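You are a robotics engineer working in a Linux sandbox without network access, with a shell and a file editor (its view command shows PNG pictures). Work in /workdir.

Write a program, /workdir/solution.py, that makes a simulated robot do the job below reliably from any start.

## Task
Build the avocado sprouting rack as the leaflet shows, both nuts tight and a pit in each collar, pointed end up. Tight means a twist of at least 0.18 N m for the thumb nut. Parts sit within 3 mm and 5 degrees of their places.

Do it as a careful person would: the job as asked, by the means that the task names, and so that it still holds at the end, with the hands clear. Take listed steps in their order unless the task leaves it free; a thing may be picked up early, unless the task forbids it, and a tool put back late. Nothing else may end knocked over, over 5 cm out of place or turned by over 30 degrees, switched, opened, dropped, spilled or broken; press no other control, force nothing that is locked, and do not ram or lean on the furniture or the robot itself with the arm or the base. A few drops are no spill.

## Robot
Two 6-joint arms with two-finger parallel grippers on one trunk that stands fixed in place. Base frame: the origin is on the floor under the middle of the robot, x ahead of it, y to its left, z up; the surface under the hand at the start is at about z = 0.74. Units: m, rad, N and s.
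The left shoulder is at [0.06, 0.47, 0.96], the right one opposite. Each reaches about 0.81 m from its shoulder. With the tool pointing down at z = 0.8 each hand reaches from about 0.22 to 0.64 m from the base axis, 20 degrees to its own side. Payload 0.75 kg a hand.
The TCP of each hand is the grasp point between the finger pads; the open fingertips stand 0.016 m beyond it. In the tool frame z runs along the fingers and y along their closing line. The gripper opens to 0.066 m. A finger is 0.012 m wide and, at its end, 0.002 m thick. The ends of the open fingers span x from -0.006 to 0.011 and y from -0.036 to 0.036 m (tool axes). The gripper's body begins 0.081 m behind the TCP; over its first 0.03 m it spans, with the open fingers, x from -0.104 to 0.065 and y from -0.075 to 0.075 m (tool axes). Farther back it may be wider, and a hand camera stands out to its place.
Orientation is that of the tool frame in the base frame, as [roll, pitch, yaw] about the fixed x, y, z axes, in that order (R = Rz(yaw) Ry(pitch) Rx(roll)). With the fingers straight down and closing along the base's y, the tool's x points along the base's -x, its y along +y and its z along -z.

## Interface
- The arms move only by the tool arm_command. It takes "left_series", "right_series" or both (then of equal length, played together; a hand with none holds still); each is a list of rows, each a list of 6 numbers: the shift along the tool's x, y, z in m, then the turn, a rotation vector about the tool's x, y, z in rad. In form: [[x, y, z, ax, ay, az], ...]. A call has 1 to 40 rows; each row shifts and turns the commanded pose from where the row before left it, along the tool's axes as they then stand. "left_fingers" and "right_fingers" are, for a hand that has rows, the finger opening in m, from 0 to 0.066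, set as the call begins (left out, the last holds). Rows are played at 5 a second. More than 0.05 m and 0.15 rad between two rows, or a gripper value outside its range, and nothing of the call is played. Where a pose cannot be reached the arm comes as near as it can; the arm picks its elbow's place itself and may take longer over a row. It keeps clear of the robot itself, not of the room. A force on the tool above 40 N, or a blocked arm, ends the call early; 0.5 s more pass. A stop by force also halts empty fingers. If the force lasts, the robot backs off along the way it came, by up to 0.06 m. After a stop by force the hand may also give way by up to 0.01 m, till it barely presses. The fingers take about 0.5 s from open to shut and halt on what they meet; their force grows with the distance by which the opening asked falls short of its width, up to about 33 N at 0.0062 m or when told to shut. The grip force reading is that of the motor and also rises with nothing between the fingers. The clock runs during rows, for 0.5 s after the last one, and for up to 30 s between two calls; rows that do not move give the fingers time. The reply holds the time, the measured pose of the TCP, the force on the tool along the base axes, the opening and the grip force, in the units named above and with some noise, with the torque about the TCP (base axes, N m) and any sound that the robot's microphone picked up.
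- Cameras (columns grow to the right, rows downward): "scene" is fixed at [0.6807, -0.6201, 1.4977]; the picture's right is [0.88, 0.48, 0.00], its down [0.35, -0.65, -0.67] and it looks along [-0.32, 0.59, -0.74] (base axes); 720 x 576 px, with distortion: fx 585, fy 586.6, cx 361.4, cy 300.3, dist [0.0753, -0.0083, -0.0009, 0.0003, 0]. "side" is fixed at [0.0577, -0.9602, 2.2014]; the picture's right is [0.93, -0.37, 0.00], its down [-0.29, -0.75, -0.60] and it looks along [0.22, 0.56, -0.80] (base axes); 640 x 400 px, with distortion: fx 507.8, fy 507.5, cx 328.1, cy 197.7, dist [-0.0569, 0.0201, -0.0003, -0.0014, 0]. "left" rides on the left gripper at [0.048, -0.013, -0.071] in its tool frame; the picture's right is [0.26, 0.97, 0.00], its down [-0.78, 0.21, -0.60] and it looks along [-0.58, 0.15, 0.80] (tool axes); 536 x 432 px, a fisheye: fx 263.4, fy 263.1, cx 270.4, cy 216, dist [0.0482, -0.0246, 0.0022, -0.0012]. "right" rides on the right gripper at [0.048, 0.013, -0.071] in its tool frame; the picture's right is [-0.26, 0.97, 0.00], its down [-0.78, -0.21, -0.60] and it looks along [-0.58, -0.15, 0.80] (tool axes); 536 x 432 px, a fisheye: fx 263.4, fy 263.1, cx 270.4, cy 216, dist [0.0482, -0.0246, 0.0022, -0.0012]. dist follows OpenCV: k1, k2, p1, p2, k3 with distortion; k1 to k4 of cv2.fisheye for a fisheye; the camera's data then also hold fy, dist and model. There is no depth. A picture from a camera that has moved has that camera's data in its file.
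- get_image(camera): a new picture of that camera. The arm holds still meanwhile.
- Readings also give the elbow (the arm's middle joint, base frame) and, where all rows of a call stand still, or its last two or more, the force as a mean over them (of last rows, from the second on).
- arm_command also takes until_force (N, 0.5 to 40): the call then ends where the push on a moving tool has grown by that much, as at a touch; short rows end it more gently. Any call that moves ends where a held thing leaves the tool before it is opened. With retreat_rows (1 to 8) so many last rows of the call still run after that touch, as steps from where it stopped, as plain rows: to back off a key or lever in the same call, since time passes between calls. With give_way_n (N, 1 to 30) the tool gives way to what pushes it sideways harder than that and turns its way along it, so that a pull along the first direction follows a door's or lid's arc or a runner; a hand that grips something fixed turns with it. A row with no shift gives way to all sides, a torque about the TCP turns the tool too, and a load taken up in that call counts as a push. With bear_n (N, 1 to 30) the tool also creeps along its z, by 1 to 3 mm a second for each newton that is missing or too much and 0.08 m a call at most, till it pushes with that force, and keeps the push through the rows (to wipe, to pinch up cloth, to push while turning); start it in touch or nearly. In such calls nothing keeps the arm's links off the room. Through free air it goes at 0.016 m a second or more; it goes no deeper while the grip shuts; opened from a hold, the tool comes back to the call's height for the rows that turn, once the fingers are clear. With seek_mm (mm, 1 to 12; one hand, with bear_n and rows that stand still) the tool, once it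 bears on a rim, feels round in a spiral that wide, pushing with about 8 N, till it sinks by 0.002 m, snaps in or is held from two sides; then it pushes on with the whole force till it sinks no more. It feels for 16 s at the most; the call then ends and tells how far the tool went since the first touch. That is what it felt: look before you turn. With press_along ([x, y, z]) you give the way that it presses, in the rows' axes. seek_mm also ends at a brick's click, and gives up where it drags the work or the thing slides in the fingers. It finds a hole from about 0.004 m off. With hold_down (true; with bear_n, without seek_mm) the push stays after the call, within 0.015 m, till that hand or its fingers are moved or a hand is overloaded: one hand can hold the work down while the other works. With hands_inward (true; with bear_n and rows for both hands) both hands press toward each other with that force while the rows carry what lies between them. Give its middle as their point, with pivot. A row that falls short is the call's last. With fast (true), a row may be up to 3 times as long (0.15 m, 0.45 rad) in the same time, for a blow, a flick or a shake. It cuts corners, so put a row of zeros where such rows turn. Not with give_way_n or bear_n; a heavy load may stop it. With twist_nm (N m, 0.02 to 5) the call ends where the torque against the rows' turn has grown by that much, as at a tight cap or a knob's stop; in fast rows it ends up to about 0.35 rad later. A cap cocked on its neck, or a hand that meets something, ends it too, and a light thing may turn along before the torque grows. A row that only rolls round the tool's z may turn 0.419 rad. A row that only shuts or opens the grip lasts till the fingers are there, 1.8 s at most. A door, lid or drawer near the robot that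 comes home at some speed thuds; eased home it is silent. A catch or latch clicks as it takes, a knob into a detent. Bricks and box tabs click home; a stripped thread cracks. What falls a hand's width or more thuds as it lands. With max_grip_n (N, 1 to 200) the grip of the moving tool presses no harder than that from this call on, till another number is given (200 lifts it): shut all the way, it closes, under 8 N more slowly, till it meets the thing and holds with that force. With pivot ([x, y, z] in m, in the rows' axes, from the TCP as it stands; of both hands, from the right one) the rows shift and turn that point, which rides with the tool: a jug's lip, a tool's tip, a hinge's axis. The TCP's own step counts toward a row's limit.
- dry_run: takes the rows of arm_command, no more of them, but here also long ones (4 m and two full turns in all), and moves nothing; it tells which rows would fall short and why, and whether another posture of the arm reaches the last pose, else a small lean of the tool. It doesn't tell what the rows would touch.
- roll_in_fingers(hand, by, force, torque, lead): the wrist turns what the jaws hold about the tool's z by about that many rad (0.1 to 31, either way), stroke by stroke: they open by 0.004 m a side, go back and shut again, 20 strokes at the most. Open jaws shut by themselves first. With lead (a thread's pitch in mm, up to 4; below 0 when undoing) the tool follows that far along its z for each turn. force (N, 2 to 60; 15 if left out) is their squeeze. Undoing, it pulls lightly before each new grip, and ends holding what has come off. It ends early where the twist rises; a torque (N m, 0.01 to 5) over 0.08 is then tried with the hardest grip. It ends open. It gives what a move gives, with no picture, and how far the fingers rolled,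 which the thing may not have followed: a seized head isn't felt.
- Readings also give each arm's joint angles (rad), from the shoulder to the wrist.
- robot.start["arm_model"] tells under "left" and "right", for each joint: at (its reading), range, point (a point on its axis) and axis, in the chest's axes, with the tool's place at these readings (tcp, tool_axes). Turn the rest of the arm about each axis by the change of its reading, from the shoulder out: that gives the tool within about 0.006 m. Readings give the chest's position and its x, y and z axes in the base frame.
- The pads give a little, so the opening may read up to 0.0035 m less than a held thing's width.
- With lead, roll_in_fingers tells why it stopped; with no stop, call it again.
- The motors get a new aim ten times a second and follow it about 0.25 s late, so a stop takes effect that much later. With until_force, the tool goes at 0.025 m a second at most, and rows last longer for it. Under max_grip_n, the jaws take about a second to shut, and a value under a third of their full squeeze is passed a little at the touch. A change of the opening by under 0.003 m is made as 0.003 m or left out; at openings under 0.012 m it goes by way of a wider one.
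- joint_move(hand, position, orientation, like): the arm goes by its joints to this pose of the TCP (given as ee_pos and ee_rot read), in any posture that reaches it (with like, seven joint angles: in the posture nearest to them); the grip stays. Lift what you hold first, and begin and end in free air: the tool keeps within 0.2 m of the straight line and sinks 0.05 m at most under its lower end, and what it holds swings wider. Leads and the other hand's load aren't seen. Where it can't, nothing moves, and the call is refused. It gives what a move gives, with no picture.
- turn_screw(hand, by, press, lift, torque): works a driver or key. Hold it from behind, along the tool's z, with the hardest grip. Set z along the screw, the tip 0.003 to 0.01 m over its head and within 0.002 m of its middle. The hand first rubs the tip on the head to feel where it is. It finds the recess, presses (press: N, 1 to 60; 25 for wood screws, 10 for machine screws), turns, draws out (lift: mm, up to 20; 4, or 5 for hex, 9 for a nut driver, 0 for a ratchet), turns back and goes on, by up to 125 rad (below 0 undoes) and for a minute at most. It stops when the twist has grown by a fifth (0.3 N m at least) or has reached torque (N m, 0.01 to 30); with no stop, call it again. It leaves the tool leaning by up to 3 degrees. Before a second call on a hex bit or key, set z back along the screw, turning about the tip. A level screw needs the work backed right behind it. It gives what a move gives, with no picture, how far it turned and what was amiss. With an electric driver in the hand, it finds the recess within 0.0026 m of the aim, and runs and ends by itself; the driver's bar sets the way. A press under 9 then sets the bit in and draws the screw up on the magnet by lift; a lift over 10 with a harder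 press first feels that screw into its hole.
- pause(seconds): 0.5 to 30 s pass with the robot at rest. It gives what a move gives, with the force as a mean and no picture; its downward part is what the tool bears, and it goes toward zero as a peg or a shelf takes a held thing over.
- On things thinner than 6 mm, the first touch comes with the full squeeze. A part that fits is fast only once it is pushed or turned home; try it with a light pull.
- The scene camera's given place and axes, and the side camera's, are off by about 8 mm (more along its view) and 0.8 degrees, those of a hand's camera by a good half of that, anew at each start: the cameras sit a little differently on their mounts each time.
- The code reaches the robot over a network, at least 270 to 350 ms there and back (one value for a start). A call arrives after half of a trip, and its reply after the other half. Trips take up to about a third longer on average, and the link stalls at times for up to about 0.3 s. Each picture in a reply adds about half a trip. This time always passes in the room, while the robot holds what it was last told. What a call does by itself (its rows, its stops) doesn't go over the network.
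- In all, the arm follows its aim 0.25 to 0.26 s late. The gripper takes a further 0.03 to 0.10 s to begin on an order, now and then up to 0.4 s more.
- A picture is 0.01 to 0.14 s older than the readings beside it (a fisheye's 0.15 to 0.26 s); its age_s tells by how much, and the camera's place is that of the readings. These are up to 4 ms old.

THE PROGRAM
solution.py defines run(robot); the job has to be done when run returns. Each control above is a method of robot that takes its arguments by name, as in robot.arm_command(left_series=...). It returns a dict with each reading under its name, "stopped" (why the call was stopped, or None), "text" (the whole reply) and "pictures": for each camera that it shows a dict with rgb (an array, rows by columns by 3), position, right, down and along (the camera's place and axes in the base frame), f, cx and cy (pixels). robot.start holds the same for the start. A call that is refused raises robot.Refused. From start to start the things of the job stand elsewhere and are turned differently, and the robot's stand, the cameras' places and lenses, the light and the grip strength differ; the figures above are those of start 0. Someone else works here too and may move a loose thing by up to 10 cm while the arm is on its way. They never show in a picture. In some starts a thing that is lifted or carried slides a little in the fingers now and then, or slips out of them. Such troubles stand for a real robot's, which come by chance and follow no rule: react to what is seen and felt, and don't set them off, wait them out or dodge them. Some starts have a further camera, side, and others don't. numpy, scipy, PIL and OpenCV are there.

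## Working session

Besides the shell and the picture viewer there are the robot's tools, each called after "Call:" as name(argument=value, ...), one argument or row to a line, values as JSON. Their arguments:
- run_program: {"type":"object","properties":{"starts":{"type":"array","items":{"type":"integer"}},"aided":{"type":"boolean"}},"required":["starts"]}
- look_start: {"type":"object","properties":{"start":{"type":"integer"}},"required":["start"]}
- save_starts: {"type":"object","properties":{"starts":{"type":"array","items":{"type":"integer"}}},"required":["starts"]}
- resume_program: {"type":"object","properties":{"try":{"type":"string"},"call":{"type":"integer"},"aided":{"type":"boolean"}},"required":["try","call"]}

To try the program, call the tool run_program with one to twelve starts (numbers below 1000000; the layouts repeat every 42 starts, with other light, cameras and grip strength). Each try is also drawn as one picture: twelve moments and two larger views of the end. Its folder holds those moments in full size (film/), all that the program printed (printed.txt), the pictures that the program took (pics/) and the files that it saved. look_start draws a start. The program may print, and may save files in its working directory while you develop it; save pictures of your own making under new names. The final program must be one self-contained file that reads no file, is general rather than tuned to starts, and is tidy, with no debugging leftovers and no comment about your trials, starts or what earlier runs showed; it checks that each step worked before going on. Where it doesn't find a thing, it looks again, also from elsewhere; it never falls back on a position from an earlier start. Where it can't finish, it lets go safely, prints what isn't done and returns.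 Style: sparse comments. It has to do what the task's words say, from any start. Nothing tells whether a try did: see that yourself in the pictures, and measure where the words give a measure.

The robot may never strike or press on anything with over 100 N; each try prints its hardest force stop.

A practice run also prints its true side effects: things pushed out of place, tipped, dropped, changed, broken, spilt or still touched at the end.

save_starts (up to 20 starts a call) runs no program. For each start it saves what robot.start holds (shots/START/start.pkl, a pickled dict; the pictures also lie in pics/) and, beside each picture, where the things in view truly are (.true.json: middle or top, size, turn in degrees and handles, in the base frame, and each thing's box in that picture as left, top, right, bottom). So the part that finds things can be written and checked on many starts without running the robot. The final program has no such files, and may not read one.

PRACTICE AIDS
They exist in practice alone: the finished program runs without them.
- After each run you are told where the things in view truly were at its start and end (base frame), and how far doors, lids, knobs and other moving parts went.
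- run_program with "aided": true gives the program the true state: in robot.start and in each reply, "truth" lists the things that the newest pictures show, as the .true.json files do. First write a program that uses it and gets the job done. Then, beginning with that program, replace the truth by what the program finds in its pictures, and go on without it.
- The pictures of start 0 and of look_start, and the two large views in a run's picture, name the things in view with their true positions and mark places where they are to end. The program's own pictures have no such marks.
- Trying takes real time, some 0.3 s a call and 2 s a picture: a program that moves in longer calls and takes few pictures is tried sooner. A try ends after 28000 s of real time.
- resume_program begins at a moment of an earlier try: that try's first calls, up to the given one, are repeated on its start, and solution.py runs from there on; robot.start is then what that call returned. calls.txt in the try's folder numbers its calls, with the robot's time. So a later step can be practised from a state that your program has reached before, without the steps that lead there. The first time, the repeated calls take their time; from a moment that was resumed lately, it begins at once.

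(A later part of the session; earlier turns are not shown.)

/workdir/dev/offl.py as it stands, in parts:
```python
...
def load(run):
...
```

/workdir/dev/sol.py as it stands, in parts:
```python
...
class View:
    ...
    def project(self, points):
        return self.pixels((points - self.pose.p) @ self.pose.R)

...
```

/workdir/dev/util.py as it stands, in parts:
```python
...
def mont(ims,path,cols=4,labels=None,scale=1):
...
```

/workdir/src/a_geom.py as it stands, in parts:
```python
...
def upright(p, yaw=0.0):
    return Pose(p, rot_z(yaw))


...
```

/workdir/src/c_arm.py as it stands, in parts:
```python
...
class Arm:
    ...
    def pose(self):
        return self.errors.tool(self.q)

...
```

```bash
cd /workdir && cat src/d_view.py src/e_slam.py dev/build.py dev/rec.py dev/t_survey.py dev/offl.py dev/util.py
```

```text
# ---------------------------------------------------------------- pictures

class View:
    """A picture with its lens and the pose of its camera."""

    def __init__(self, picture, arm=None):
        self.rgb = np.ascontiguousarray(picture["rgb"])
        self.focal = np.array([picture["f"], picture.get("fy", picture["f"])])
        self.middle = np.array([picture["cx"], picture["cy"]])
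        self.dist = np.r_[picture.get("dist", []), np.zeros(5)][:5]
        self.fisheye = picture.get("model") == "fisheye"
        self.pose = camera_reading(picture)
        self.hand = None
        if arm is not None:
            self.hand, self.width = arm.hand, arm.width
            q = inverse(arm.hand, self.pose @ arm.errors.nominal_mount.inv, arm.q)
            self.q = arm.q if q is None else q
            self.pose = arm.errors.camera(self.q)

    def stretch(self, angle):
        k, a2 = self.dist, angle * angle
        return 1 + a2 * (k[0] + a2 * (k[1] + a2 * (k[2] + a2 * k[3])))

    def pixels(self, local):
        xy, z = local[..., :2], local[..., 2]
        if self.fisheye:
            r = norm(xy) + 1e-12
            angle = np.arctan2(r, z)
            xy = xy * (angle * self.stretch(np.minimum(angle, 1.4)) / r)[..., None]
        else:
            xy = xy / np.maximum(z, 1e-3)[..., None]
            r2 = np.minimum((xy * xy).sum(-1), 1.0)
            xy = xy * (1 + r2 * (self.dist[0] + r2 * self.dist[1]))[..., None]
        return self.middle + self.focal * xy

    def project(self, points):
        return self.pixels((points - self.pose.p) @ self.pose.R)

    def rays(self, pixels):
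        xy = (pixels - self.middle) / self.focal
        r = angle = norm(xy) + 1e-12
        for _ in range(6):
            angle = r / self.stretch(angle)
        return np.concatenate([xy * (np.sin(angle) / r)[..., None], np.cos(angle)[..., None]], -1)


# ---------------------------------------------------------------- self-calibration

POSE_NOISE = np.array([0.3 * MM] * 3 + [0.08 * DEG] * 3)


def features(view):
    grey = (255 * (cv2.cvtColor(view.rgb, cv2.COLOR_RGB2GRAY) / 255) ** 0.7).astype(np.uint8)
    sift = cv2.SIFT_create(900, contrastThreshold=0.012, edgeThreshold=8, enable_precise_upscale=True)
    points, looks = sift.detectAndCompute(grey, cv2.erode(view.free, np.ones((7, 7), np.uint8)))
    if not points:
        return np.zeros((0, 3)), np.zeros((0, 128), np.float32)
    return view.rays(np.array([p.pt for p in points])), np.sqrt(looks / (looks.sum(1, keepdims=True) + 1e-6))


def matches(a, b):
    if min(len(a), len(b)) < 10:
        return np.zeros((2, 0), int)
    distance = np.sqrt(np.maximum(2 - 2 * a @ b.T, 0))
    best, two = distance.argmin(1), np.partition(distance, 1, axis=1)
    good = np.flatnonzero((two[:, 0] < 0.8 * two[:, 1]) & (distance.argmin(0)[best] == np.arange(len(a))))
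    return np.array([good, best[good]])


def sight_errors(R, p, rays, points):
    """Angles between rays and the points they should meet, with slopes by camera pose and by point."""
    side = unit(np.cross(rays, [0.0, 1.0, 0.0]))
    across = np.einsum("nij,nkj->nki", R, np.stack([side, np.cross(rays, side)], 1))
    offset = points - p
    by_point = across / norm(offset)[:, None, None]
    by_pose = np.concatenate([-by_point, np.cross(across, unit(offset)[:, None])], 2)
    return np.einsum("nki,ni->nk", by_point, offset), by_pose, by_point


class Calibration:
    """Finds both arms' errors, and landmarks in the room, from pictures taken all over the table."""

    def __init__(self, views, errors):
        self.views, self.errors = views, errors
        self.noise = np.zeros((len(views), 6))
        self.rays, self.looks = zip(*map(features, views))
        self.follow(self.align_pairs())
        self.adjust()

    def cameras(self):
        for view, noise in zip(self.views, self.noise):
            view.pose = self.errors[view.hand].camera(view.q).plus(noise)
        return np.array([v.pose.R for v in self.views]), np.array([v.pose.p for v in self.views])

    def update(self, normal, gradient):
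        """One Gauss-Newton step from normal equations in the camera poses; returns their change."""
        n, k = len(self.views), len(ArmErrors.SPREAD)
        slopes = np.hstack([np.zeros((6 * n, 2 * k)), np.eye(6 * n)])
        for i, view in enumerate(self.views):
            first = k * list(SIDE).index(view.hand)
            slopes[6 * i:6 * i + 6, first:first + k] = self.errors[view.hand].camera_slopes(view.q)
        spread = np.concatenate([self.errors[h].spread for h in SIDE] + [np.tile(POSE_NOISE, n)])
        now = np.concatenate([self.errors[h].x - self.errors[h].expected for h in SIDE] + [self.noise.ravel()])
        slopes *= spread
        step = -np.linalg.solve(slopes.T @ normal @ slopes + np.eye(len(now)), slopes.T @ gradient + now / spread)
        for i, hand in enumerate(SIDE):
            self.errors[hand].x += (step * spread)[i * k:i * k + k]
        self.noise += (step * spread)[2 * k:].reshape(n, 6)
        return (slopes @ step).reshape(n, 6)

    def align_pairs(self):
        """Makes matched rays meet; returns the matches that do."""
        n = len(self.views)
        pairs = [(i, j, matches(self.looks[i], self.looks[j])) for i in range(n) for j in range(i)
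                 if 0.02 < norm(self.views[i].pose.p - self.views[j].pose.p) < 0.4]
        pairs = [pair for pair in pairs if pair[2].shape[1] >= 12]
        for scale in np.geomspace(0.05, 0.002, 9):
            R, p = self.cameras()
            normal, gradient, good = np.zeros((6 * n, 6 * n)), np.zeros(6 * n), []
            for i, j, (a, b) in pairs:
                u, v = self.rays[i][a] @ R[i].T, self.rays[j][b] @ R[j].T
                length, line = norm(p[j] - p[i]), unit(p[j] - p[i])
                error = np.cross(u, v) @ line
                shift = (np.cross(u, v) - error[:, None] * line) / length
                J = np.hstack([-shift, np.cross(u, np.cross(v, line)), shift, np.cross(v, np.cross(line, u))])
                weight = 0.3 / (scale ** 2 + error ** 2)
                at = np.r_[6 * i:6 * i + 6, 6 * j:6 * j + 6]
                normal[np.ix_(at, at)] += J.T * weight @ J
                gradient[at] += J.T @ (weight * error)
                good += [((i, x), (j, y)) for x, y in zip(a[abs(error) < scale * 1.5], b[abs(error) < scale * 1.5])]
            self.update(normal, gradient)
        return good

    def follow(self, good):
        """Joins matches into landmarks that at least three pictures show."""
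        groups = {}
        for a, b in good:
            first, second = groups.setdefault(a, {a}), groups.setdefault(b, {b})
            if first is not second and not {i for i, _ in first} & {i for i, _ in second}:
                first |= second
                groups.update(dict.fromkeys(second, first))
        R, p = self.cameras()
        points, seen = [], []
        for group in {id(g): g for g in groups.values() if len(g) >= 3}.values():
            views = [i for i, _ in group]
            rays = np.array([R[i] @ self.rays[i][k] for i, k in group])
            across = np.eye(3) - rays[:, :, None] * rays[:, None]
            if np.linalg.eigvalsh(across.sum(0))[0] > 0.02:
                point = np.linalg.solve(across.sum(0), np.einsum("nij,nj->i", across, p[views]))
                if norm(unit(point - p[views]) - rays).max() < 0.02:
                    seen += [(i, k, len(points)) for i, k in group]
                    points.append(point)
        if len(points) < 60:
            raise Failed("the hand cameras show too little to calibrate the arms")
        self.points, self.seen = np.array(points), np.array(seen)

    def adjust(self):
        view, _, point = self.seen.T
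        rays = np.array([self.rays[i][k] for i, k, _ in self.seen])
        n, m = len(self.views), len(self.points)
        for _ in range(6):
            R, p = self.cameras()
            error, by_pose, by_point = sight_errors(R[view], p[view], rays, self.points[point])
            weight = 1 / (0.0015 ** 2 + (error ** 2).sum(1))
            J = np.concatenate([by_pose, by_point, error[..., None]], 2)
            blocks = np.einsum("n,nki,nkj->nij", weight, J, J)
            own, shared, mixed = np.zeros((n, 10, 10)), np.zeros((m, 10, 10)), np.zeros((m, n, 6, 3))
            np.add.at(own, view, blocks)
            np.add.at(shared, point, blocks)
            mixed[point, view] = blocks[:, :6, 6:9]
            mixed = mixed.reshape(m, 6 * n, 3)
            loose = np.linalg.inv(shared[:, 6:9, 6:9] + np.eye(3))
            carried = mixed @ loose
            normal = block_diag(*own[:, :6, :6]) - np.tensordot(carried, mixed, ([0, 2], [0, 2]))
            gradient = own[:, :6, 9].ravel() - np.einsum("mik,mk->i", carried, shared[:, 6:9, 9])
            change = self.update(normal, gradient).ravel()
            self.points -= np.einsum("mij,mj->mi", loose, shared[:, 6:9, 9] + change @ mixed)
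        self.cameras()
        self.error, self.loose = norm(error), loose


"""build.py [devfile]: concatenates src/*.py into solution.py (plus a dev tail)"""
import glob,sys
s=''.join(open(f).read() for f in sorted(glob.glob('/workdir/src/*.py'))).rstrip()+'\n'
open('/workdir/dev/sol.py','w').write(s)
for f in sys.argv[1:]: s+='\n\n'+open(f).read()
open('/workdir/solution.py','w').write(s)
import pickle
np.set_printoptions(precision=4,suppress=True,linewidth=160)
class Recorder:
    def __init__(s,robot):
        s._r=robot; s.start=robot.start; s.Refused=robot.Refused; s.log=[('start',{},robot.start)]
    def __getattr__(s,n):
        def f(**k):
            r=getattr(s._r,n)(**k); s.log.append((n,k,r))
            if r.get('stopped'): print('   [stopped]',len(s.log)-1,n,r['stopped'])
            return r
        return f
    def save(s): pickle.dump(s.log,open('log.pkl','wb'))
SURVEY=[(.33,.17,1.0,0,0),(.33,.36,.98,0,0),(.40,.42,.97,50,15),(.52,.36,.98,-40,10),(.52,.25,.97,10,30),(.40,.22,.96,90,0),(.42,.10,.96,120,5),
 (.45,.02,.95,50,35),(.36,.0,.95,10,20),(.34,.08,.95,-45,0),(.30,.2,.95,-90,0),(.30,.30,.95,-20,25),(.30,.28,1.05,40,-20),(.45,.33,.95,150,0),(.40,.15,.94,70,40),(.34,.33,1.0,30,0)]
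def run(robot):
    robot=Recorder(robot); rig=Rig(robot)
    try:
        for h,a in rig.arms.items():
            a.move(tool_pose([.3,-.38*SIDE[h],1.02],0))
        for h,a in rig.arms.items():
            s=SIDE[h]
            for x,y,z,hd,t in SURVEY:
                g=tool_pose([x,-s*y,z],s*hd*DEG,t*DEG);out=[]
                for i in range(4):
                    a.move(g);m=g.minus(a.pose);out.append('%.2f/%.2f'%(norm(m[:3])*1e3,norm(m[3:])/DEG))
                print(h,a.q.round(2),out,((inverse(h,g,a.q)-a.q)*1e3).round(1))
                rig.picture(h)
            a.fingers(.03);rig.picture(h);a.fingers(.01);rig.picture(h);a.fingers(OPEN)
            a.move(tool_pose([.3,-.38*SIDE[h],1.02],0))
    finally: robot.save()
from sol import *
import pickle,time,sys
from util import mont,dots
np.set_printoptions(precision=2,suppress=True,linewidth=180)
def load(run):
    log=pickle.load(open(f'/workdir/runs/{run}/log.pkl','rb'))
    class R_: start=log[0][2]
    rig=Rig(R_);V=[]
    for n,k,r in log:
        if 'left_ee_pos' in r: rig.last=r
        if n=='get_image' and k['camera'] in SIDE: V.append(View(r['pictures'][k['camera']],rig.arms[k['camera']]))
    return rig,V,log[0][2].get('truth')
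import pickle,numpy as np,cv2
def pics(run,cams=('left','right')):
    log=pickle.load(open(f'/workdir/runs/{run}/log.pkl','rb'))
    out=[]
    for n,k,r in log:
        if 'left_ee_pos' in r: last=r
        if n=='get_image' and k['camera'] in cams: out.append((k['camera'],r['pictures'][k['camera']],{**last,**r}))
    return out
def mont(ims,path,cols=4,labels=None,scale=1):
    ims=[cv2.resize(np.ascontiguousarray(i),None,fx=scale,fy=scale,interpolation=cv2.INTER_CUBIC if scale>1 else cv2.INTER_AREA) for i in ims]
    h=max(i.shape[0] for i in ims);w=max(i.shape[1] for i in ims)
    rows=-(-len(ims)//cols);M=np.zeros((rows*h,cols*w,3),np.uint8)
    for k,i in enumerate(ims):
        if i.ndim==2:i=np.dstack([i]*3)
        if labels is not None: cv2.putText(i,str(labels[k]),(4,18),0,.6,(255,255,0),2)
        M[k//cols*h:k//cols*h+i.shape[0],k%cols*w:k%cols*w+i.shape[1]]=i
    cv2.imwrite(path,M[...,::-1])
from scipy.spatial.transform import Rotation as Rot
np.set_printoptions(precision=4,suppress=True,linewidth=160)
def rv(v): return Rot.from_rotvec(v).as_matrix()
def logR(R): return Rot.from_matrix(R).as_rotvec()
def camRp(p):
    R=np.array([p['right'],p['down'],p['along']]).T
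    return Rot.from_matrix(R).as_matrix(),np.array(p['position'])
def projc(p,Xc):
    if p['model']=='fisheye':
        r=np.hypot(Xc[...,0],Xc[...,1])+1e-12;t=np.arctan2(r,Xc[...,2]);k=p['dist']
        td=t*(1+k[0]*t**2+k[1]*t**4+k[2]*t**6+k[3]*t**8)
        return np.stack([p['cx']+p['f']*td*Xc[...,0]/r,p['cy']+p['fy']*td*Xc[...,1]/r],-1)
    x=Xc[...,0]/Xc[...,2];y=Xc[...,1]/Xc[...,2]
    k1,k2,p1,p2,k3=p['dist'];r2=x*x+y*y;a=1+k1*r2+k2*r2*r2+k3*r2**3
    return np.stack([p['cx']+p['f']*(x*a+2*p1*x*y+p2*(r2+2*x*x)),p['cy']+p['fy']*(y*a+p1*(r2+2*y*y)+2*p2*x*y)],-1)
def proj(p,X,Rp=None):
    R,t=Rp or camRp(p)
    return projc(p,(np.asarray(X)-t)@R)
def rays(p,uv):
    uv=np.asarray(uv,float);x=(uv[...,0]-p['cx'])/p['f'];y=(uv[...,1]-p['cy'])/p['fy'];td=np.hypot(x,y)+1e-12;t=td.copy();k=p['dist']
    for i in range(8): t=td/(1+k[0]*t**2+k[1]*t**4+k[2]*t**6+k[3]*t**8)
    return np.stack([np.sin(t)*x/td,np.sin(t)*y/td,np.cos(t)],-1)
def dots(im,uv,col=(0,255,0),s=1):
    for u,v in np.asarray(uv).reshape(-1,2):
        a,b=int(round((u+.5)*s-.5)),int(round((v+.5)*s-.5))
        if 0<=a<im.shape[1] and 0<=b<im.shape[0]: im[b,a]=col
def outline(t):
    c=np.array(t['centre']);sx,sy,sz=t['size'];a=np.radians(t['yaw'])
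    if 'base' in t['name'] or 'rail' in t['name'] or 'post' in t['name']:
        l=np.linspace(-.5,.5,200);P=np.concatenate([np.stack([l*sx,0*l+s*sy,0*l+sz/2],1) for s in(-.5,.5)]+[np.stack([0*l+s*sx,l*sy,0*l+sz/2],1) for s in(-.5,.5)])
    else:
        l=np.linspace(0,6.283,150);P=np.stack([np.cos(l)*sx/2,np.sin(l)*sx/2,0*l+(0 if 'pit' in t['name'][-3:] else sz/2)],1)
    return P@rv([0,0,a]).T+c
```

View /workdir/start0/pics/000_scene.png

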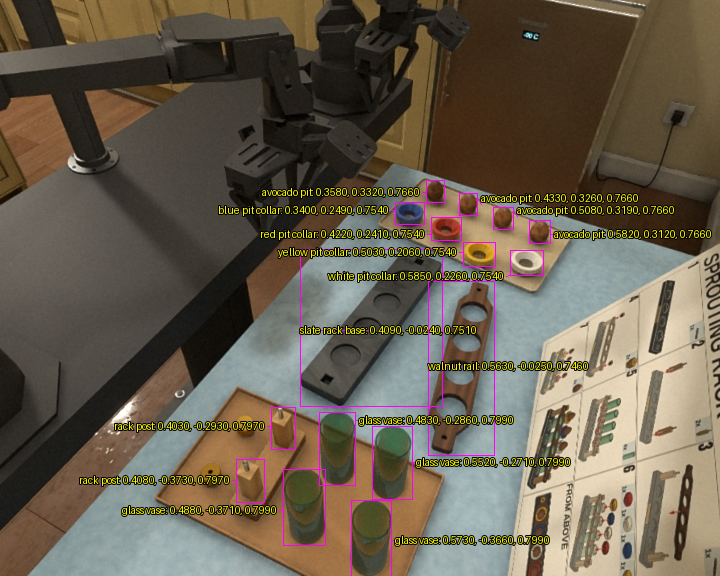

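```bash
cd /workdir && ls runs runs/004_start0 runs/004_start0/pics | head -120; cat shots/0/pics/*scene*.true.json | head -80
```

```text
runs:
002_start1
003_start0
004_start0
005_start1
005_start15
005_start5
005_start8
006_start1
007_start1

runs/004_start0:
cal.pkl
calls.txt
film
film.png
log.pkl
pics
printed.txt
sfm.pkl
sfm2.pkl
solution.py

runs/004_start0/pics:
000_left.json
000_left.png
000_right.json
000_right.png
000_scene.json
000_scene.png
000_side.json
000_side.png
002_right.json
002_right.png
004_left.json
004_left.png
007_right.json
007_right.png
009_left.json
009_left.png
012_right.json
012_right.png
014_left.json
014_left.png
017_right.json
017_right.png
019_left.json
019_left.png
022_right.json
022_right.png
024_left.json
024_left.png
027_right.json
027_right.png
029_left.json
029_left.png
033_right.json
033_right.png
035_right.json
035_right.png
038_right.json
038_right.png
040_right.json
040_right.png
042_right.json
042_right.png
045_right.json
045_right.png
047_right.json
047_right.png
049_right.json
049_right.png
052_right.json
052_right.png
054_right.json
054_right.png
056_right.json
056_right.png
059_right.json
059_right.png
061_right.json
061_right.png
064_right.json
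064_right.png
066_right.json
066_right.png
069_right.json
069_right.png
071_right.json
071_right.png
074_right.json
074_right.png
076_right.json
076_right.png
079_left.json
079_left.png
081_left.json
081_left.png
083_left.json
083_left.png
086_left.json
086_left.png
088_left.json
088_left.png
090_left.json
090_left.png
093_left.json
093_left.png
095_left.json
095_left.png
098_left.json
098_left.png
100_left.json
100_left.png
103_left.json
103_left.png
105_left.json
105_left.png
108_left.json
108_left.png
{"time_s": 0.0, "things": [{"name": "slate rack base", "centre": [0.409, -0.024, 0.751], "size": [0.345, 0.078, 0.022], "yaw": -93.0, "tilt": 0, "foot_top_z": [0.74, 0.762], "box": [300, 249, 442, 406]}, {"name": "walnut rail", "centre": [0.563, -0.025, 0.746], "size": [0.34, 0.06, 0.012], "yaw": -79.0, "tilt": 0, "foot_top_z": [0.74, 0.752], "box": [428, 281, 494, 455]}, {"name": "rack post", "centre": [0.403, -0.293, 0.797], "size": [0.02, 0.02, 0.097], "yaw": -87.0, "tilt": 0, "foot_top_z": [0.749, 0.846], "box": [271, 407, 295, 449]}, {"name": "rack post", "centre": [0.408, -0.373, 0.797], "size": [0.02, 0.02, 0.097], "yaw": -87.0, "tilt": 0, "foot_top_z": [0.749, 0.846], "box": [236, 459, 264, 502]}, {"name": "glass vase", "centre": [0.483, -0.286, 0.799], "size": [0.044, 0.044, 0.11], "yaw": 3.0, "tilt": 0, "foot_top_z": [0.744, 0.854], "box": [319, 412, 355, 485]}, {"name": "yellow pit collar", "centre": [0.503, 0.206, 0.754], "size": [0.056, 0.056, 0.02], "yaw": 115.0, "tilt": 0, "foot_top_z": [0.744, 0.764], "box": [463, 242, 495, 266]}, {"name": "avocado pit", "centre": [0.358, 0.332, 0.766], "size": [0.036, 0.036, 0.045], "yaw": -5.0, "tilt": 0, "foot_top_z": [0.744, 0.789], "box": [426, 180, 444, 202]}, {"name": "glass vase", "centre": [0.488, -0.371, 0.799],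 "size": [0.044, 0.044, 0.11], "yaw": 3.0, "tilt": 0, "foot_top_z": [0.744, 0.854], "box": [283, 469, 325, 545]}, {"name": "blue pit collar", "centre": [0.34, 0.249, 0.754], "size": [0.056, 0.056, 0.02], "yaw": -5.0, "tilt": 0, "foot_top_z": [0.744, 0.764], "box": [395, 202, 424, 224]}, {"name": "avocado pit", "centre": [0.433, 0.326, 0.766], "size": [0.036, 0.036, 0.045], "yaw": -5.0, "tilt": 0, "foot_top_z": [0.744, 0.789], "box": [459, 193, 477, 215]}, {"name": "glass vase", "centre": [0.552, -0.271, 0.799], "size": [0.044, 0.044, 0.11], "yaw": -86.0, "tilt": 0, "foot_top_z": [0.744, 0.854], "box": [372, 426, 412, 499]}, {"name": "white pit collar", "centre": [0.585, 0.226, 0.754], "size": [0.056, 0.056, 0.02], "yaw": -5.0, "tilt": 0, "foot_top_z": [0.744, 0.764], "box": [510, 250, 543, 275]}, {"name": "avocado pit", "centre": [0.508, 0.319, 0.766], "size": [0.036, 0.036, 0.045], "yaw": -5.0, "tilt": 0, "foot_top_z": [0.744, 0.789], "box": [493, 207, 513, 229]}, {"name": "glass vase", "centre": [0.573, -0.366, 0.799], "size": [0.044, 0.044, 0.11], "yaw": 3.0, "tilt": 0, "foot_top_z": [0.744, 0.854], "box": [351, 500, 391, 576]}, {"name": "red pit collar", "centre": [0.422, 0.241, 0.754], "size": [0.056, 0.056, 0.02], "yaw": -5.0, "tilt": 0, "foot_top_z": [0.744, 0.764], "box": [431, 217, 461, 240]}, {"name": "avocado pit", "centre": [0.582, 0.312, 0.766], "size": [0.036, 0.036, 0.045], "yaw": -5.0, "tilt": 0, "foot_top_z": [0.744, 0.789], "box": [529, 220, 550, 243]}]}
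```

```bash
cd /workdir/dev && cat > /workdir/dev/m1.py <<'E'
from offl import *
V,err,truth,L=pickle.load(open('/workdir/runs/004_start0/cal.pkl','rb'))
print(len(V))
for i,v in enumerate(V): print(i,v.hand,(v.pose.p*1000).round(0),v.pose.R[:,2].round(2))
mont([v.rgb for v in V],'/workdir/tmp/a.png',cols=7,labels=range(len(V)),scale=.5)
E
python3 m1.py
```

```text
46
0 right [ 277. -139. 1105.] [ 0.56 -0.21 -0.8 ]
1 left [ 268.  146. 1107.] [ 0.55  0.17 -0.82]
2 right [ 278. -139. 1105.] [ 0.56 -0.2  -0.8 ]
3 left [ 267.  146. 1107.] [ 0.55  0.17 -0.82]
4 right [ 277. -139. 1105.] [ 0.56 -0.2  -0.8 ]
5 left [ 268.  145. 1107.] [ 0.55  0.17 -0.82]
6 right [ 277. -139. 1105.] [ 0.56 -0.2  -0.8 ]
7 left [ 267.  145. 1107.] [ 0.55  0.17 -0.82]
8 right [ 278. -138. 1104.] [ 0.56 -0.2  -0.8 ]
9 left [ 268.  145. 1107.] [ 0.55  0.17 -0.82]
10 right [ 277. -139. 1105.] [ 0.56 -0.2  -0.8 ]
11 left [ 268.  146. 1107.] [ 0.55  0.17 -0.82]
12 right [ 310. -323. 1025.] [ 0.55 -0.18 -0.82]
13 right [ 289. -326.  977.] [ 0.56 -0.17 -0.81]
14 right [ 278. -286.  944.] [ 0.56 -0.17 -0.81]
15 right [ 282. -283.  875.] [ 0.56 -0.18 -0.81]
16 right [ 278. -286.  965.] [ 0.54 -0.2  -0.82]
17 right [ 348. -283.  968.] [ 0.56 -0.18 -0.81]
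18 right [ 333. -286.  969.] [ 0.8  -0.18 -0.57]
19 right [ 402. -284.  951.] [ 0.8  -0.17 -0.57]
20 right [ 357. -225. 1028.] [ 0.56  0.12 -0.82]
21 right [ 352. -164.  956.] [ 0.57 -0.18 -0.8 ]
22 right [ 350. -163.  874.] [ 0.57 -0.18 -0.8 ]
23 right [ 358. -138.  891.] [ 0.49  0.25 -0.83]
24 right [361. -60. 932.] [ 0.51  0.26 -0.82]
25 right [347. -78. 995.] [ 0.68  0.43 -0.59]
26 right [ 434. -148.  960.] [ 0.68  0.45 -0.57]
27 right [ 498. -217.  874.] [ 0.66  0.46 -0.59]
28 right [435. -90. 870.] [ 0.76  0.53 -0.38]
29 right [ 373.  -89. 1028.] [ 0.59 -0.22 -0.78]
30 right [ 256. -291. 1084.] [ 0.57 -0.18 -0.8 ]
31 left [ 354.  264. 1018.] [ 0.56  0.16 -0.81]
32 left [357. 220. 933.] [ 0.58  0.16 -0.8 ]
33 left [368. 223. 862.] [ 0.56  0.18 -0.81]
34 left [376. 222. 916.] [ 0.55  0.17 -0.82]
35 left [391. 301. 903.] [ 0.57  0.16 -0.81]
36 left [361. 306. 888.] [ 0.9   0.18 -0.4 ]
37 left [433. 263. 929.] [ 0.78 -0.28 -0.56]
38 left [360. 150. 948.] [ 0.52 -0.29 -0.81]
39 left [361. 145. 881.] [ 0.52 -0.29 -0.8 ]
40 left [338.  62. 929.] [ 0.67 -0.44 -0.6 ]
41 left [444. 128. 960.] [ 0.7  -0.47 -0.54]
42 left [ 375.   82. 1019.] [ 0.57  0.18 -0.8 ]
43 left [ 402.  134. 1016.] [ 0.13 -0.58 -0.81]
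44 left [ 407.   49. 1015.] [ 0.12  0.6  -0.79]
45 left [ 260.  282. 1074.] [ 0.54  0.15 -0.82]
```

```bash
cd /workdir/dev && cat > /workdir/dev/m1.py <<'E'
from offl import *
V,err,truth,L=pickle.load(open('/workdir/runs/004_start0/cal.pkl','rb'))
I=[15,17,19,22,24,27,28,33,36]
mont([V[i].rgb for i in I],'/workdir/tmp/a.png',cols=3,labels=I,scale=1)
E
python3 m1.py
```

```text
(no output)
```

View /workdir/tmp/a.png

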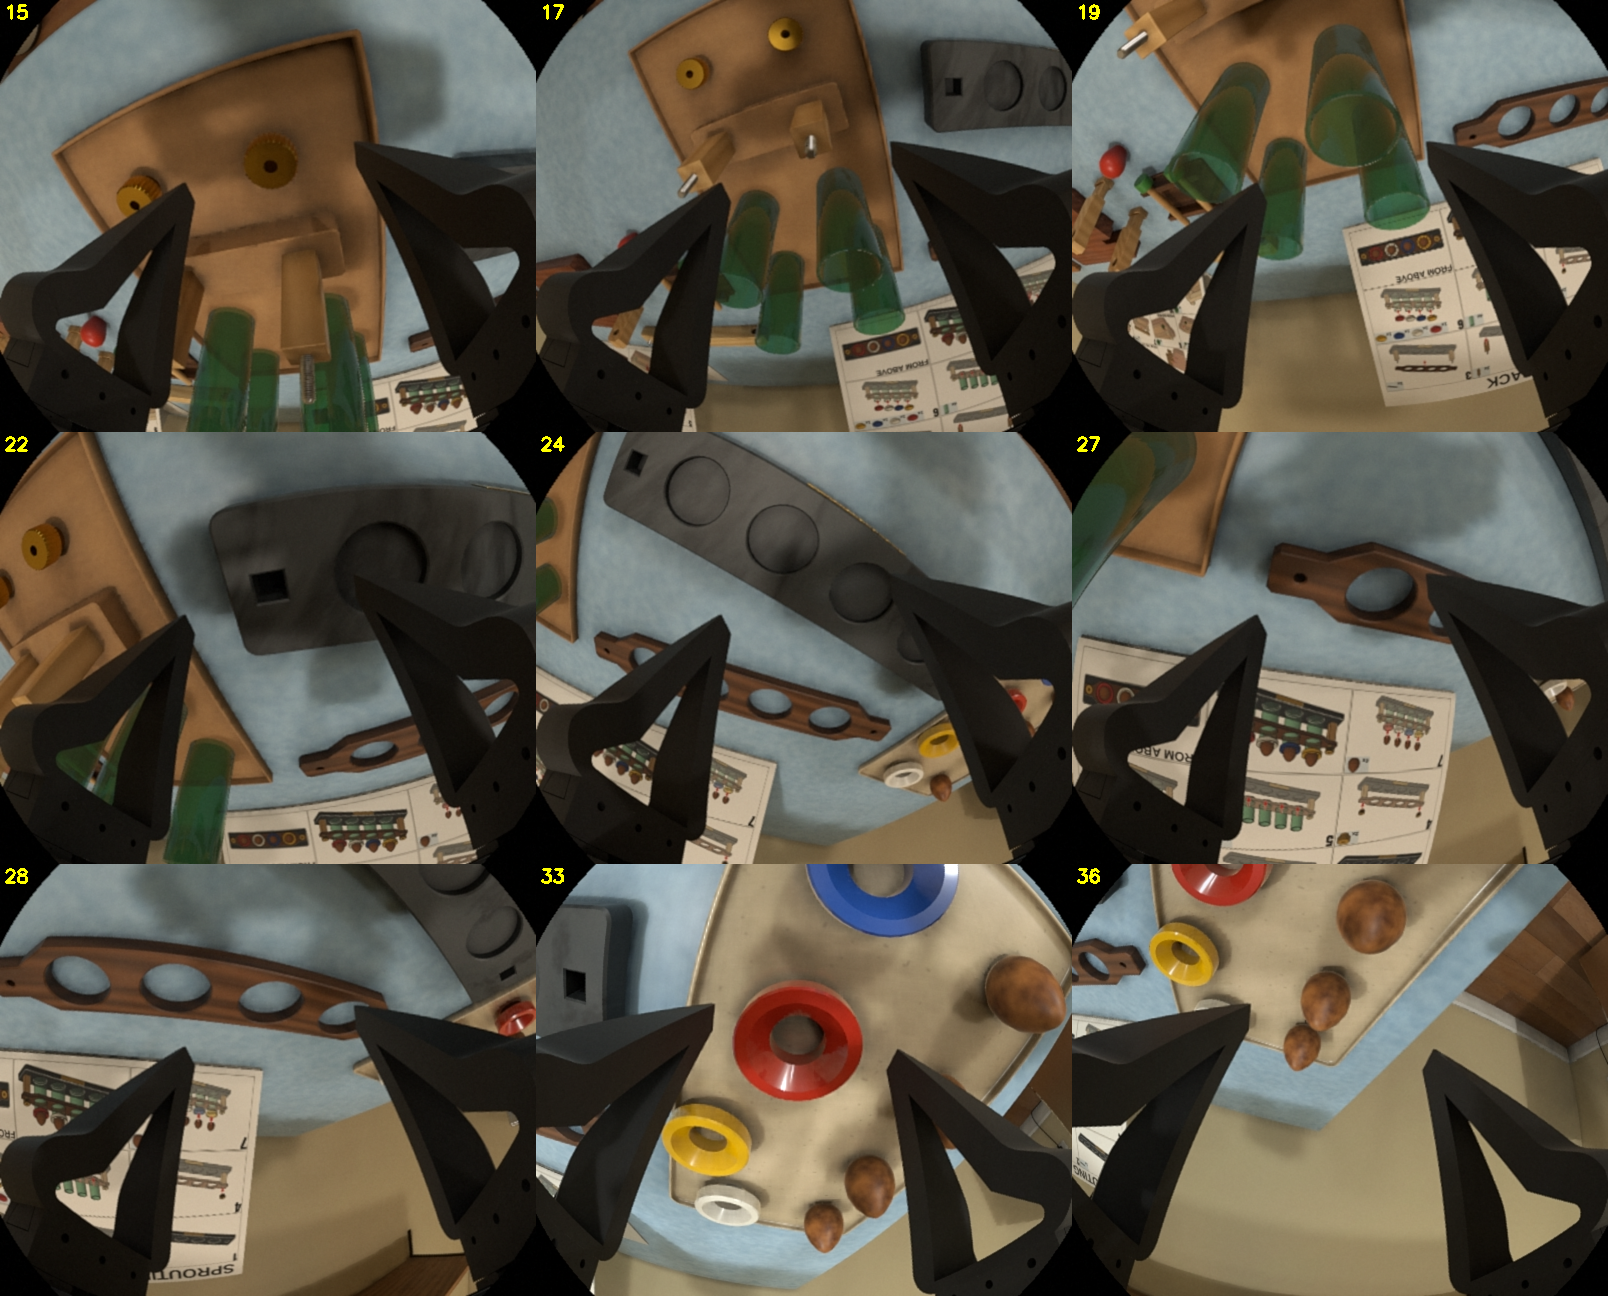

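```bash
cd /workdir/dev && cat >> util.py <<'E'
def ortho(v,pose,xr,yr,res=.00025,gain=1,grid=.01):
    """rectified view of plane z=0 of pose; columns = x, rows = -y"""
    xs=np.arange(xr[0],xr[1],res);ys=np.arange(yr[1],yr[0],-res)
    X,Y=np.meshgrid(xs,ys);P=pose@np.stack([X,Y,0*X],-1)
    uv=v.project(P).astype(np.float32)
    im=cv2.remap(v.rgb,uv[...,0],uv[...,1],cv2.INTER_CUBIC)
    im=np.clip(im*float(gain),0,255).astype(np.uint8)
    if grid:
        for x in np.arange(np.ceil(xr[0]/grid),xr[1]/grid):
            for y in np.arange(np.ceil(yr[0]/grid),yr[1]/grid):
                a,b=int(round((x*grid-xr[0])/res)),int(round((yr[1]-y*grid)/res))
                if a<im.shape[1] and b<im.shape[0]: im[b:b+2,a:a+2]=(255,0,0) if x==0 or y==0 else (0,255,0)
    return im
E
cat > /workdir/dev/m1.py <<'E'
from offl import *
from util import ortho
V,err,truth,L=pickle.load(open('/workdir/runs/004_start0/cal.pkl','rb'))
T={t['name']:t for t in truth}
b=T['slate rack base'];B=upright([*b['centre'][:2],.762],np.radians(b['yaw']))
r=T['walnut rail'];Rr=upright([*r['centre'][:2],.752],np.radians(r['yaw']))
ims=[ortho(V[i],B,(-.18,.18),(-.045,.045),gain=2.5) for i in (24,39)]+[ortho(V[i],Rr,(-.18,.18),(-.04,.04),gain=1.7) for i in (26,)]
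mont(ims,'/workdir/tmp/a.png',cols=1)
E
python3 m1.py
```

```text
(no output)
```

View /workdir/tmp/a.png

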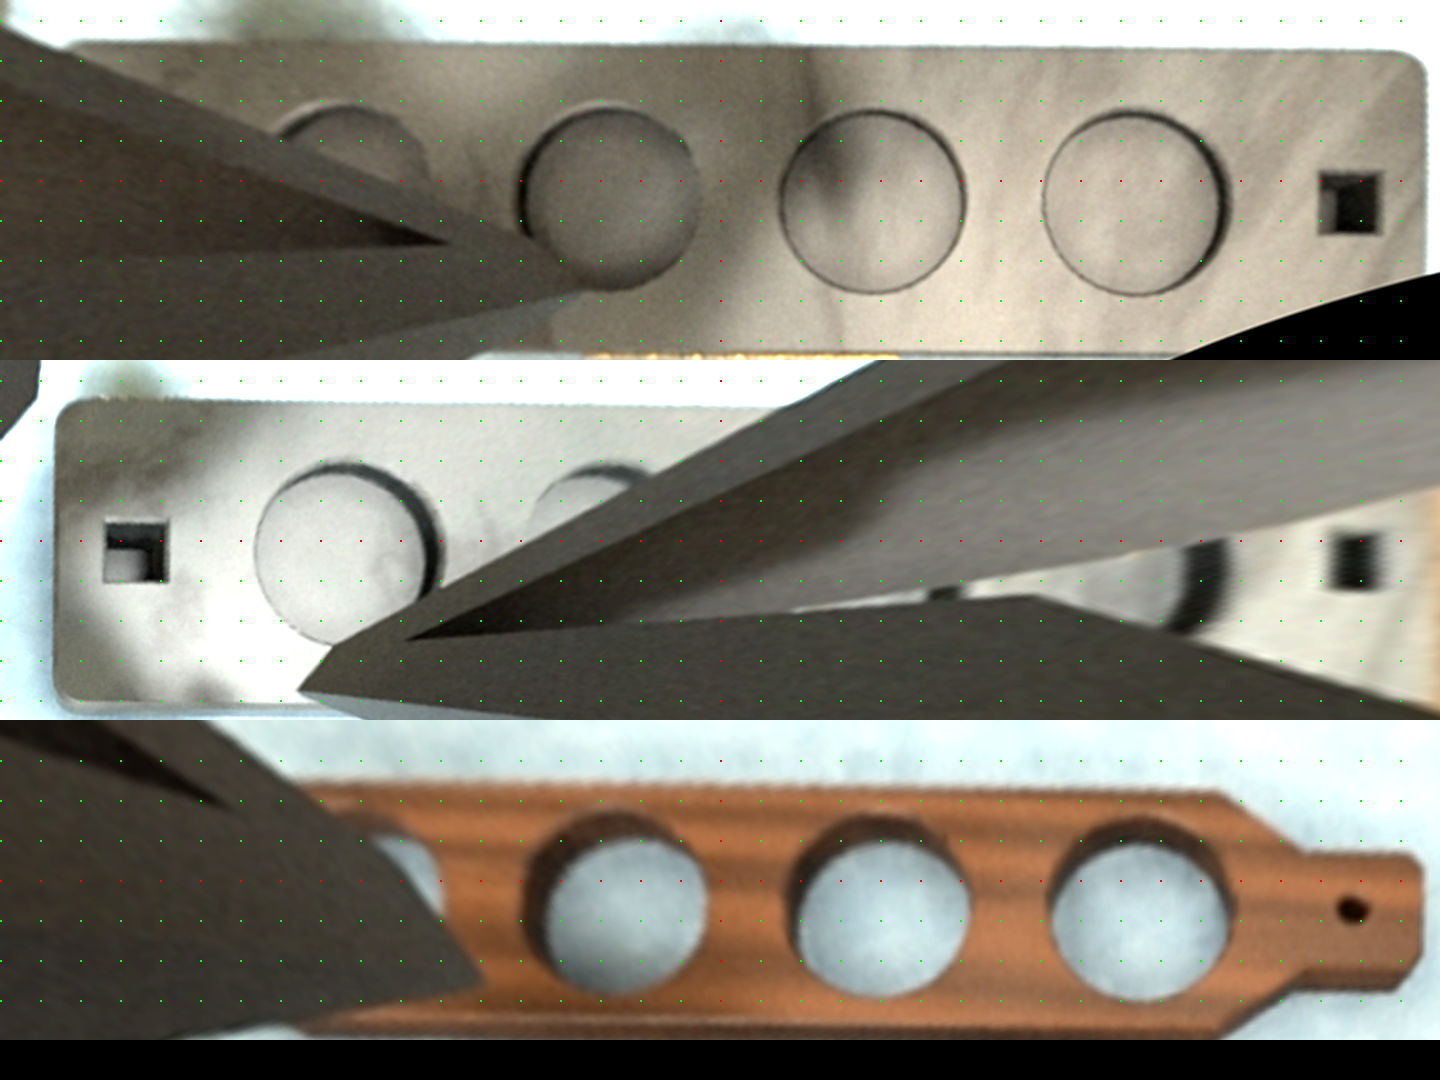

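```bash
cd /workdir/dev && cat > /workdir/dev/m1.py <<'E'
from offl import *
V,err,truth,L=pickle.load(open('/workdir/runs/005_start5/cal.pkl','rb'))
print(len(V),[ (i,round(v.width,4)) for i,v in enumerate(V) if v.width<.06])
rig,V,truth=load('005_start5')
print(len(V),[ (i,round(v.width,4)) for i,v in enumerate(V) if v.width<.06])
g=lambda a:(255*(a/255)**.5).astype(np.uint8)
I=[15,16,17,33,34,35]
mont([g(V[i].rgb) for i in I],'/workdir/tmp/a.png',cols=3,labels=I,scale=1)
E
python3 m1.py
```

```text
36 [(16, 0.03), (17, 0.0101), (34, 0.03), (35, 0.0101)]
36 [(16, 0.03), (17, 0.0101), (34, 0.03), (35, 0.0101)]
```

View /workdir/tmp/a.png

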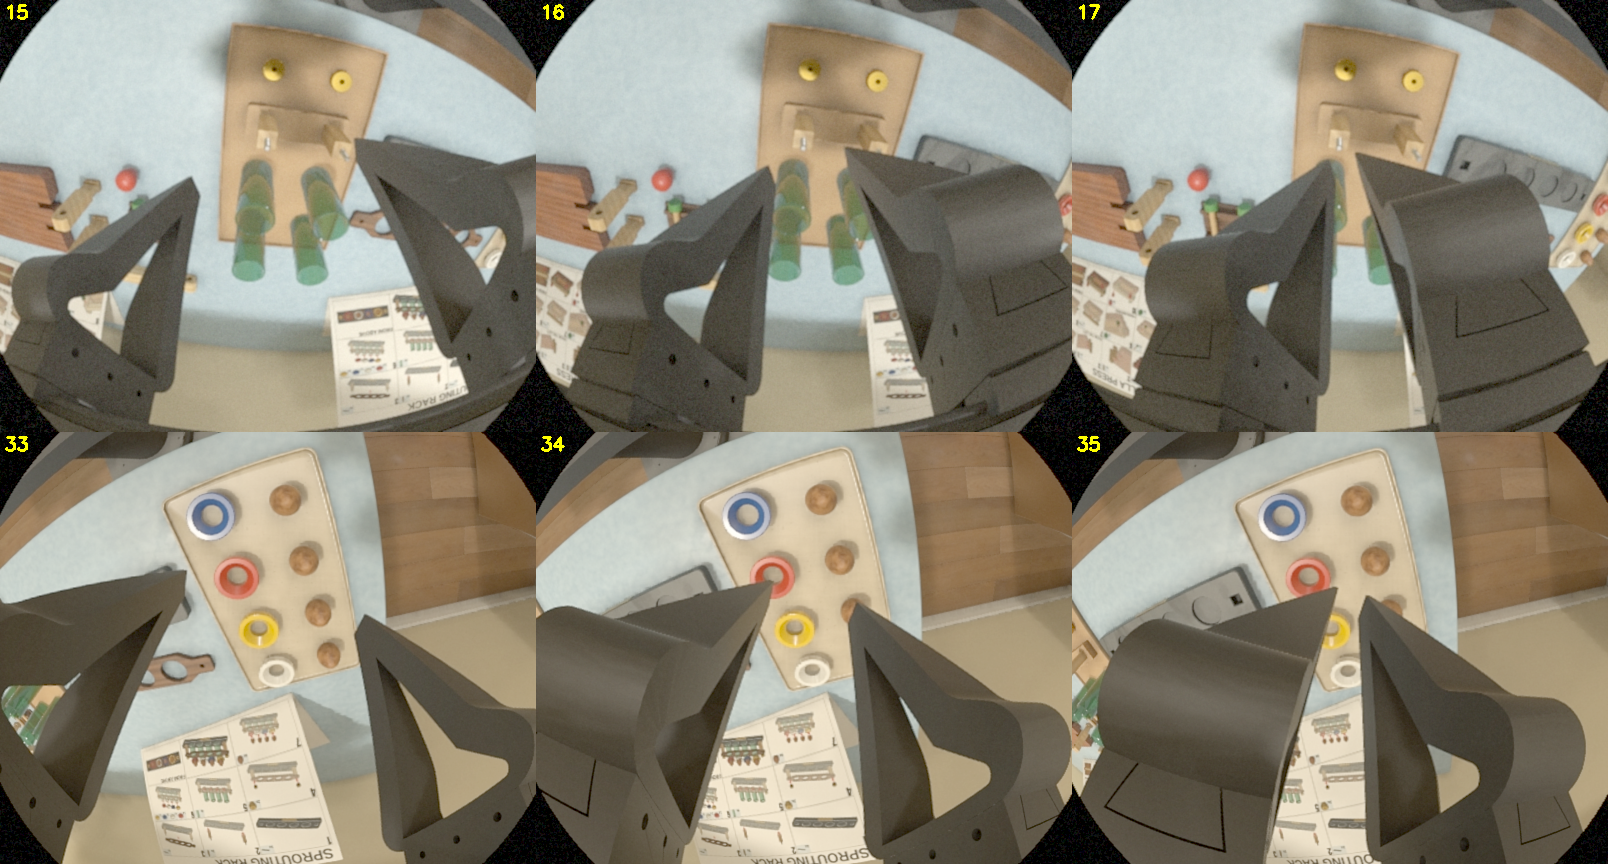

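```bash
cd /workdir && cat dev/t_id.py; tail -45 runs/007_start1/printed.txt | cut -c1-200; python3 - <<'E'
import pickle
log=pickle.load(open('/workdir/runs/005_start5/log.pkl','rb'))
print(log[5][2]['text'])
print(log[0][2]['arm_model'])
E
```

```text
def run(robot):
    robot=Recorder(robot); rig=Rig(robot); f=open('out.txt','w'); rng=np.random.default_rng(0)
    try:
        a=rig.arms['right'];h='right'
        g=tool_pose([.42,-.17,.93],0.3,0.15)
        a.move(g)
        def rel(qs):
            P=[forward(h,d) for d in qs]
            return [[float(v) for v in np.r_[s.p,turn_of(s.R)]] for s in (x.inv@y for x,y in zip(P,P[1:]))]
        for i in range(8):
            a.play([[1e-5*(-1)**i,0,0,0,0,0]]);print('tiny',a.pose.p*1e3,file=f)
        for i in range(8):
            a.play([[.02,0,0,0,0,0],STILL,[-.02,0,0,0,0,0],STILL]);print('back',a.pose.p*1e3,a.q*1e3,file=f)
        for i in range(8):
            a.play([[.01,0,0,0,0,0]]*2+[STILL]+[[-.002,0,0,0,0,0]]*10);print('slow',a.pose.p*1e3,a.q*1e3,file=f)
        D=np.array([3.5,9,7,1,0,2.5])*1e-3
        for trial in range(7):
          for name in 'ABCD':
            g=tool_pose([.42,-.17,.93]+rng.uniform(-.04,.04,3),rng.uniform(0,.8),rng.uniform(0,.4))
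            q=a.q;qg=inverse(h,g,q);slack=D*np.sign(qg-q)
            a.play(rel([q+(qg-q)*k/8 for k in range(9)])+[STILL]);out=[]
            for i in range(9):
                q=a.q;e=inverse(h,g,q)-q;ep=g.p-a.pose.p;out.append(norm(ep)*1e3)
                if name=='A': d=e
                elif name=='B':
                    want=np.where(abs(e)>1.5e-3,np.sign(e)*D,slack);d=.7*e+.8*(want-slack);slack=want
                else:
                    if norm(ep)>3e-3 or (name=='D' and i<2):
                        want=np.where(abs(e)>1.5e-3,np.sign(e)*D,slack);d=.8*e+.8*(want-slack);slack=want
                    else:
                        T,O,A=chain(h,q);J=np.cross(A,T.p-O).T;W=np.diag([.05,.03,.03,1,1,0] if name=='C' else [.2,.2,.2,1,1,0])
                        d=.8*W@J.T@np.linalg.solve(J@W@J.T+2e-3*np.eye(3),ep)
                a.play(rel([q,q+d])+[STILL])
            print(name,np.round(out,1),np.round(ep*1e3,1),round(norm(g.minus(a.pose)[3:])/DEG,2),file=f)
    finally: robot.save()
t: 12.9
left_ee_pos: [0.3007, 0.3783, 1.0206]
left_ee_rot: [3.141, -0.005, 3.14]
left_contact_force: [1.5, 0.2, 0.2]
left_torque: [-0.02, 0.0, 0.06]
left_grip_width: 0.0659
left_grip_force: 0.0
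left_joint angles: [0.361, -0.323, 0.0, 2.037, 0.002, 1.433, 0.36]
left_elbow: [0.024, 0.4839, 1.263]
right_ee_pos: [0.3293, -0.1703, 1.0]
right_ee_rot: [3.14, -0.001, -3.14]
right_contact_force: [1.5, 1.4, -0.3]
right_torque: [-0.01, 0.02, -0.01]
right_grip_width: 0.0659
right_grip_force: 0.1
right_joint angles: [0.838, 0.161, 0.0, 1.567, 0.003, 1.415, 0.834]
right_elbow: [0.131, -0.391, 1.247]
right joints allow a turn about the tool's z of: [2.094, -3.84]
chest position: [-0.0, -0.0, 0.9599]
chest axes: [[1.0, 0.0, 0.0], [0.0, 1.0, 0.0], [0.0, 0.0, 1.0]]
{'left': {'at': [0.54803, 0.19932, 0.00017, 1.58773, 0.00035, 1.37445, 0.54524], 'range': [[-3.05433, 3.05433], [-1.81514, 1.22173], [0.0, 0.0], [0.03491, 3.10669], [-3.05433, 3.05433], [-1.8326, 2.19911], [-3.05433, 3.05433]], 'point': [[0.06, 0.47, -0.048], [0.06, 0.47, 0.0], [0.06, 0.47, 0.0], [0.1605, 0.4086, 0.2823], [0.3273, 0.3069, 0.2393], [0.4106, 0.256, 0.2178], [0.4088, 0.257, 0.1131]], 'axis': [[0.0, 0.0, -1.0], [0.521, 0.8535, 0.0], [0.0, 0.0, 0.0], [0.521, 0.8535, 0.0], [-0.8336, 0.5089, 0.2147], [0.521, 0.8536, -0.0003], [0.0173, -0.0102, 0.9998]], 'slides': [False, False, False, False, False, False, False], 'tcp': [0.4072, 0.258, 0.0181], 'tool_axes': [[-0.9999, 0.0019, 0.0166], [0.0021, 0.9999, 0.0101], [-0.0165, 0.0102, -0.9998]]}, 'right': {'at': [1.07058, 0.40439, 0.0, 0.93235, 0.00122, 1.82806, 1.06378], 'range': [[-3.05433, 3.05433], [-1.81514, 1.22173], [0.0, 0.0], [0.03491, 3.10669], [-3.05433, 3.05433], [-1.8326, 2.19911], [-3.05433, 3.05433]], 'point': [[0.06, -0.47, -0.0481], [0.06, -0.47, 0.0], [0.06, -0.47, 0.0], [0.1429, -0.3184, 0.2524], [0.2362, -0.1477, 0.2987], [0.2828, -0.0623, 0.3219], [0.2816, -0.0644, 0.2172]], 'axis': [[0.0, 0.0, 1.0], [-0.8775, 0.4796, 0.0], [0.0, 0.0, 0.0], [-0.8775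, 0.4796, 0.0], [0.4665, 0.8536, 0.2318], [-0.8776, 0.4794, 0.0012], [-0.0122, -0.02, -0.9997]], 'slides': [False, False, False, False, False, False, False], 'tcp': [0.2805, -0.0663, 0.1222], 'tool_axes': [[-0.9999, -0.0063, 0.0116], [-0.0065, 0.9998, -0.0199], [-0.0114, -0.02, -0.9997]]}}
```

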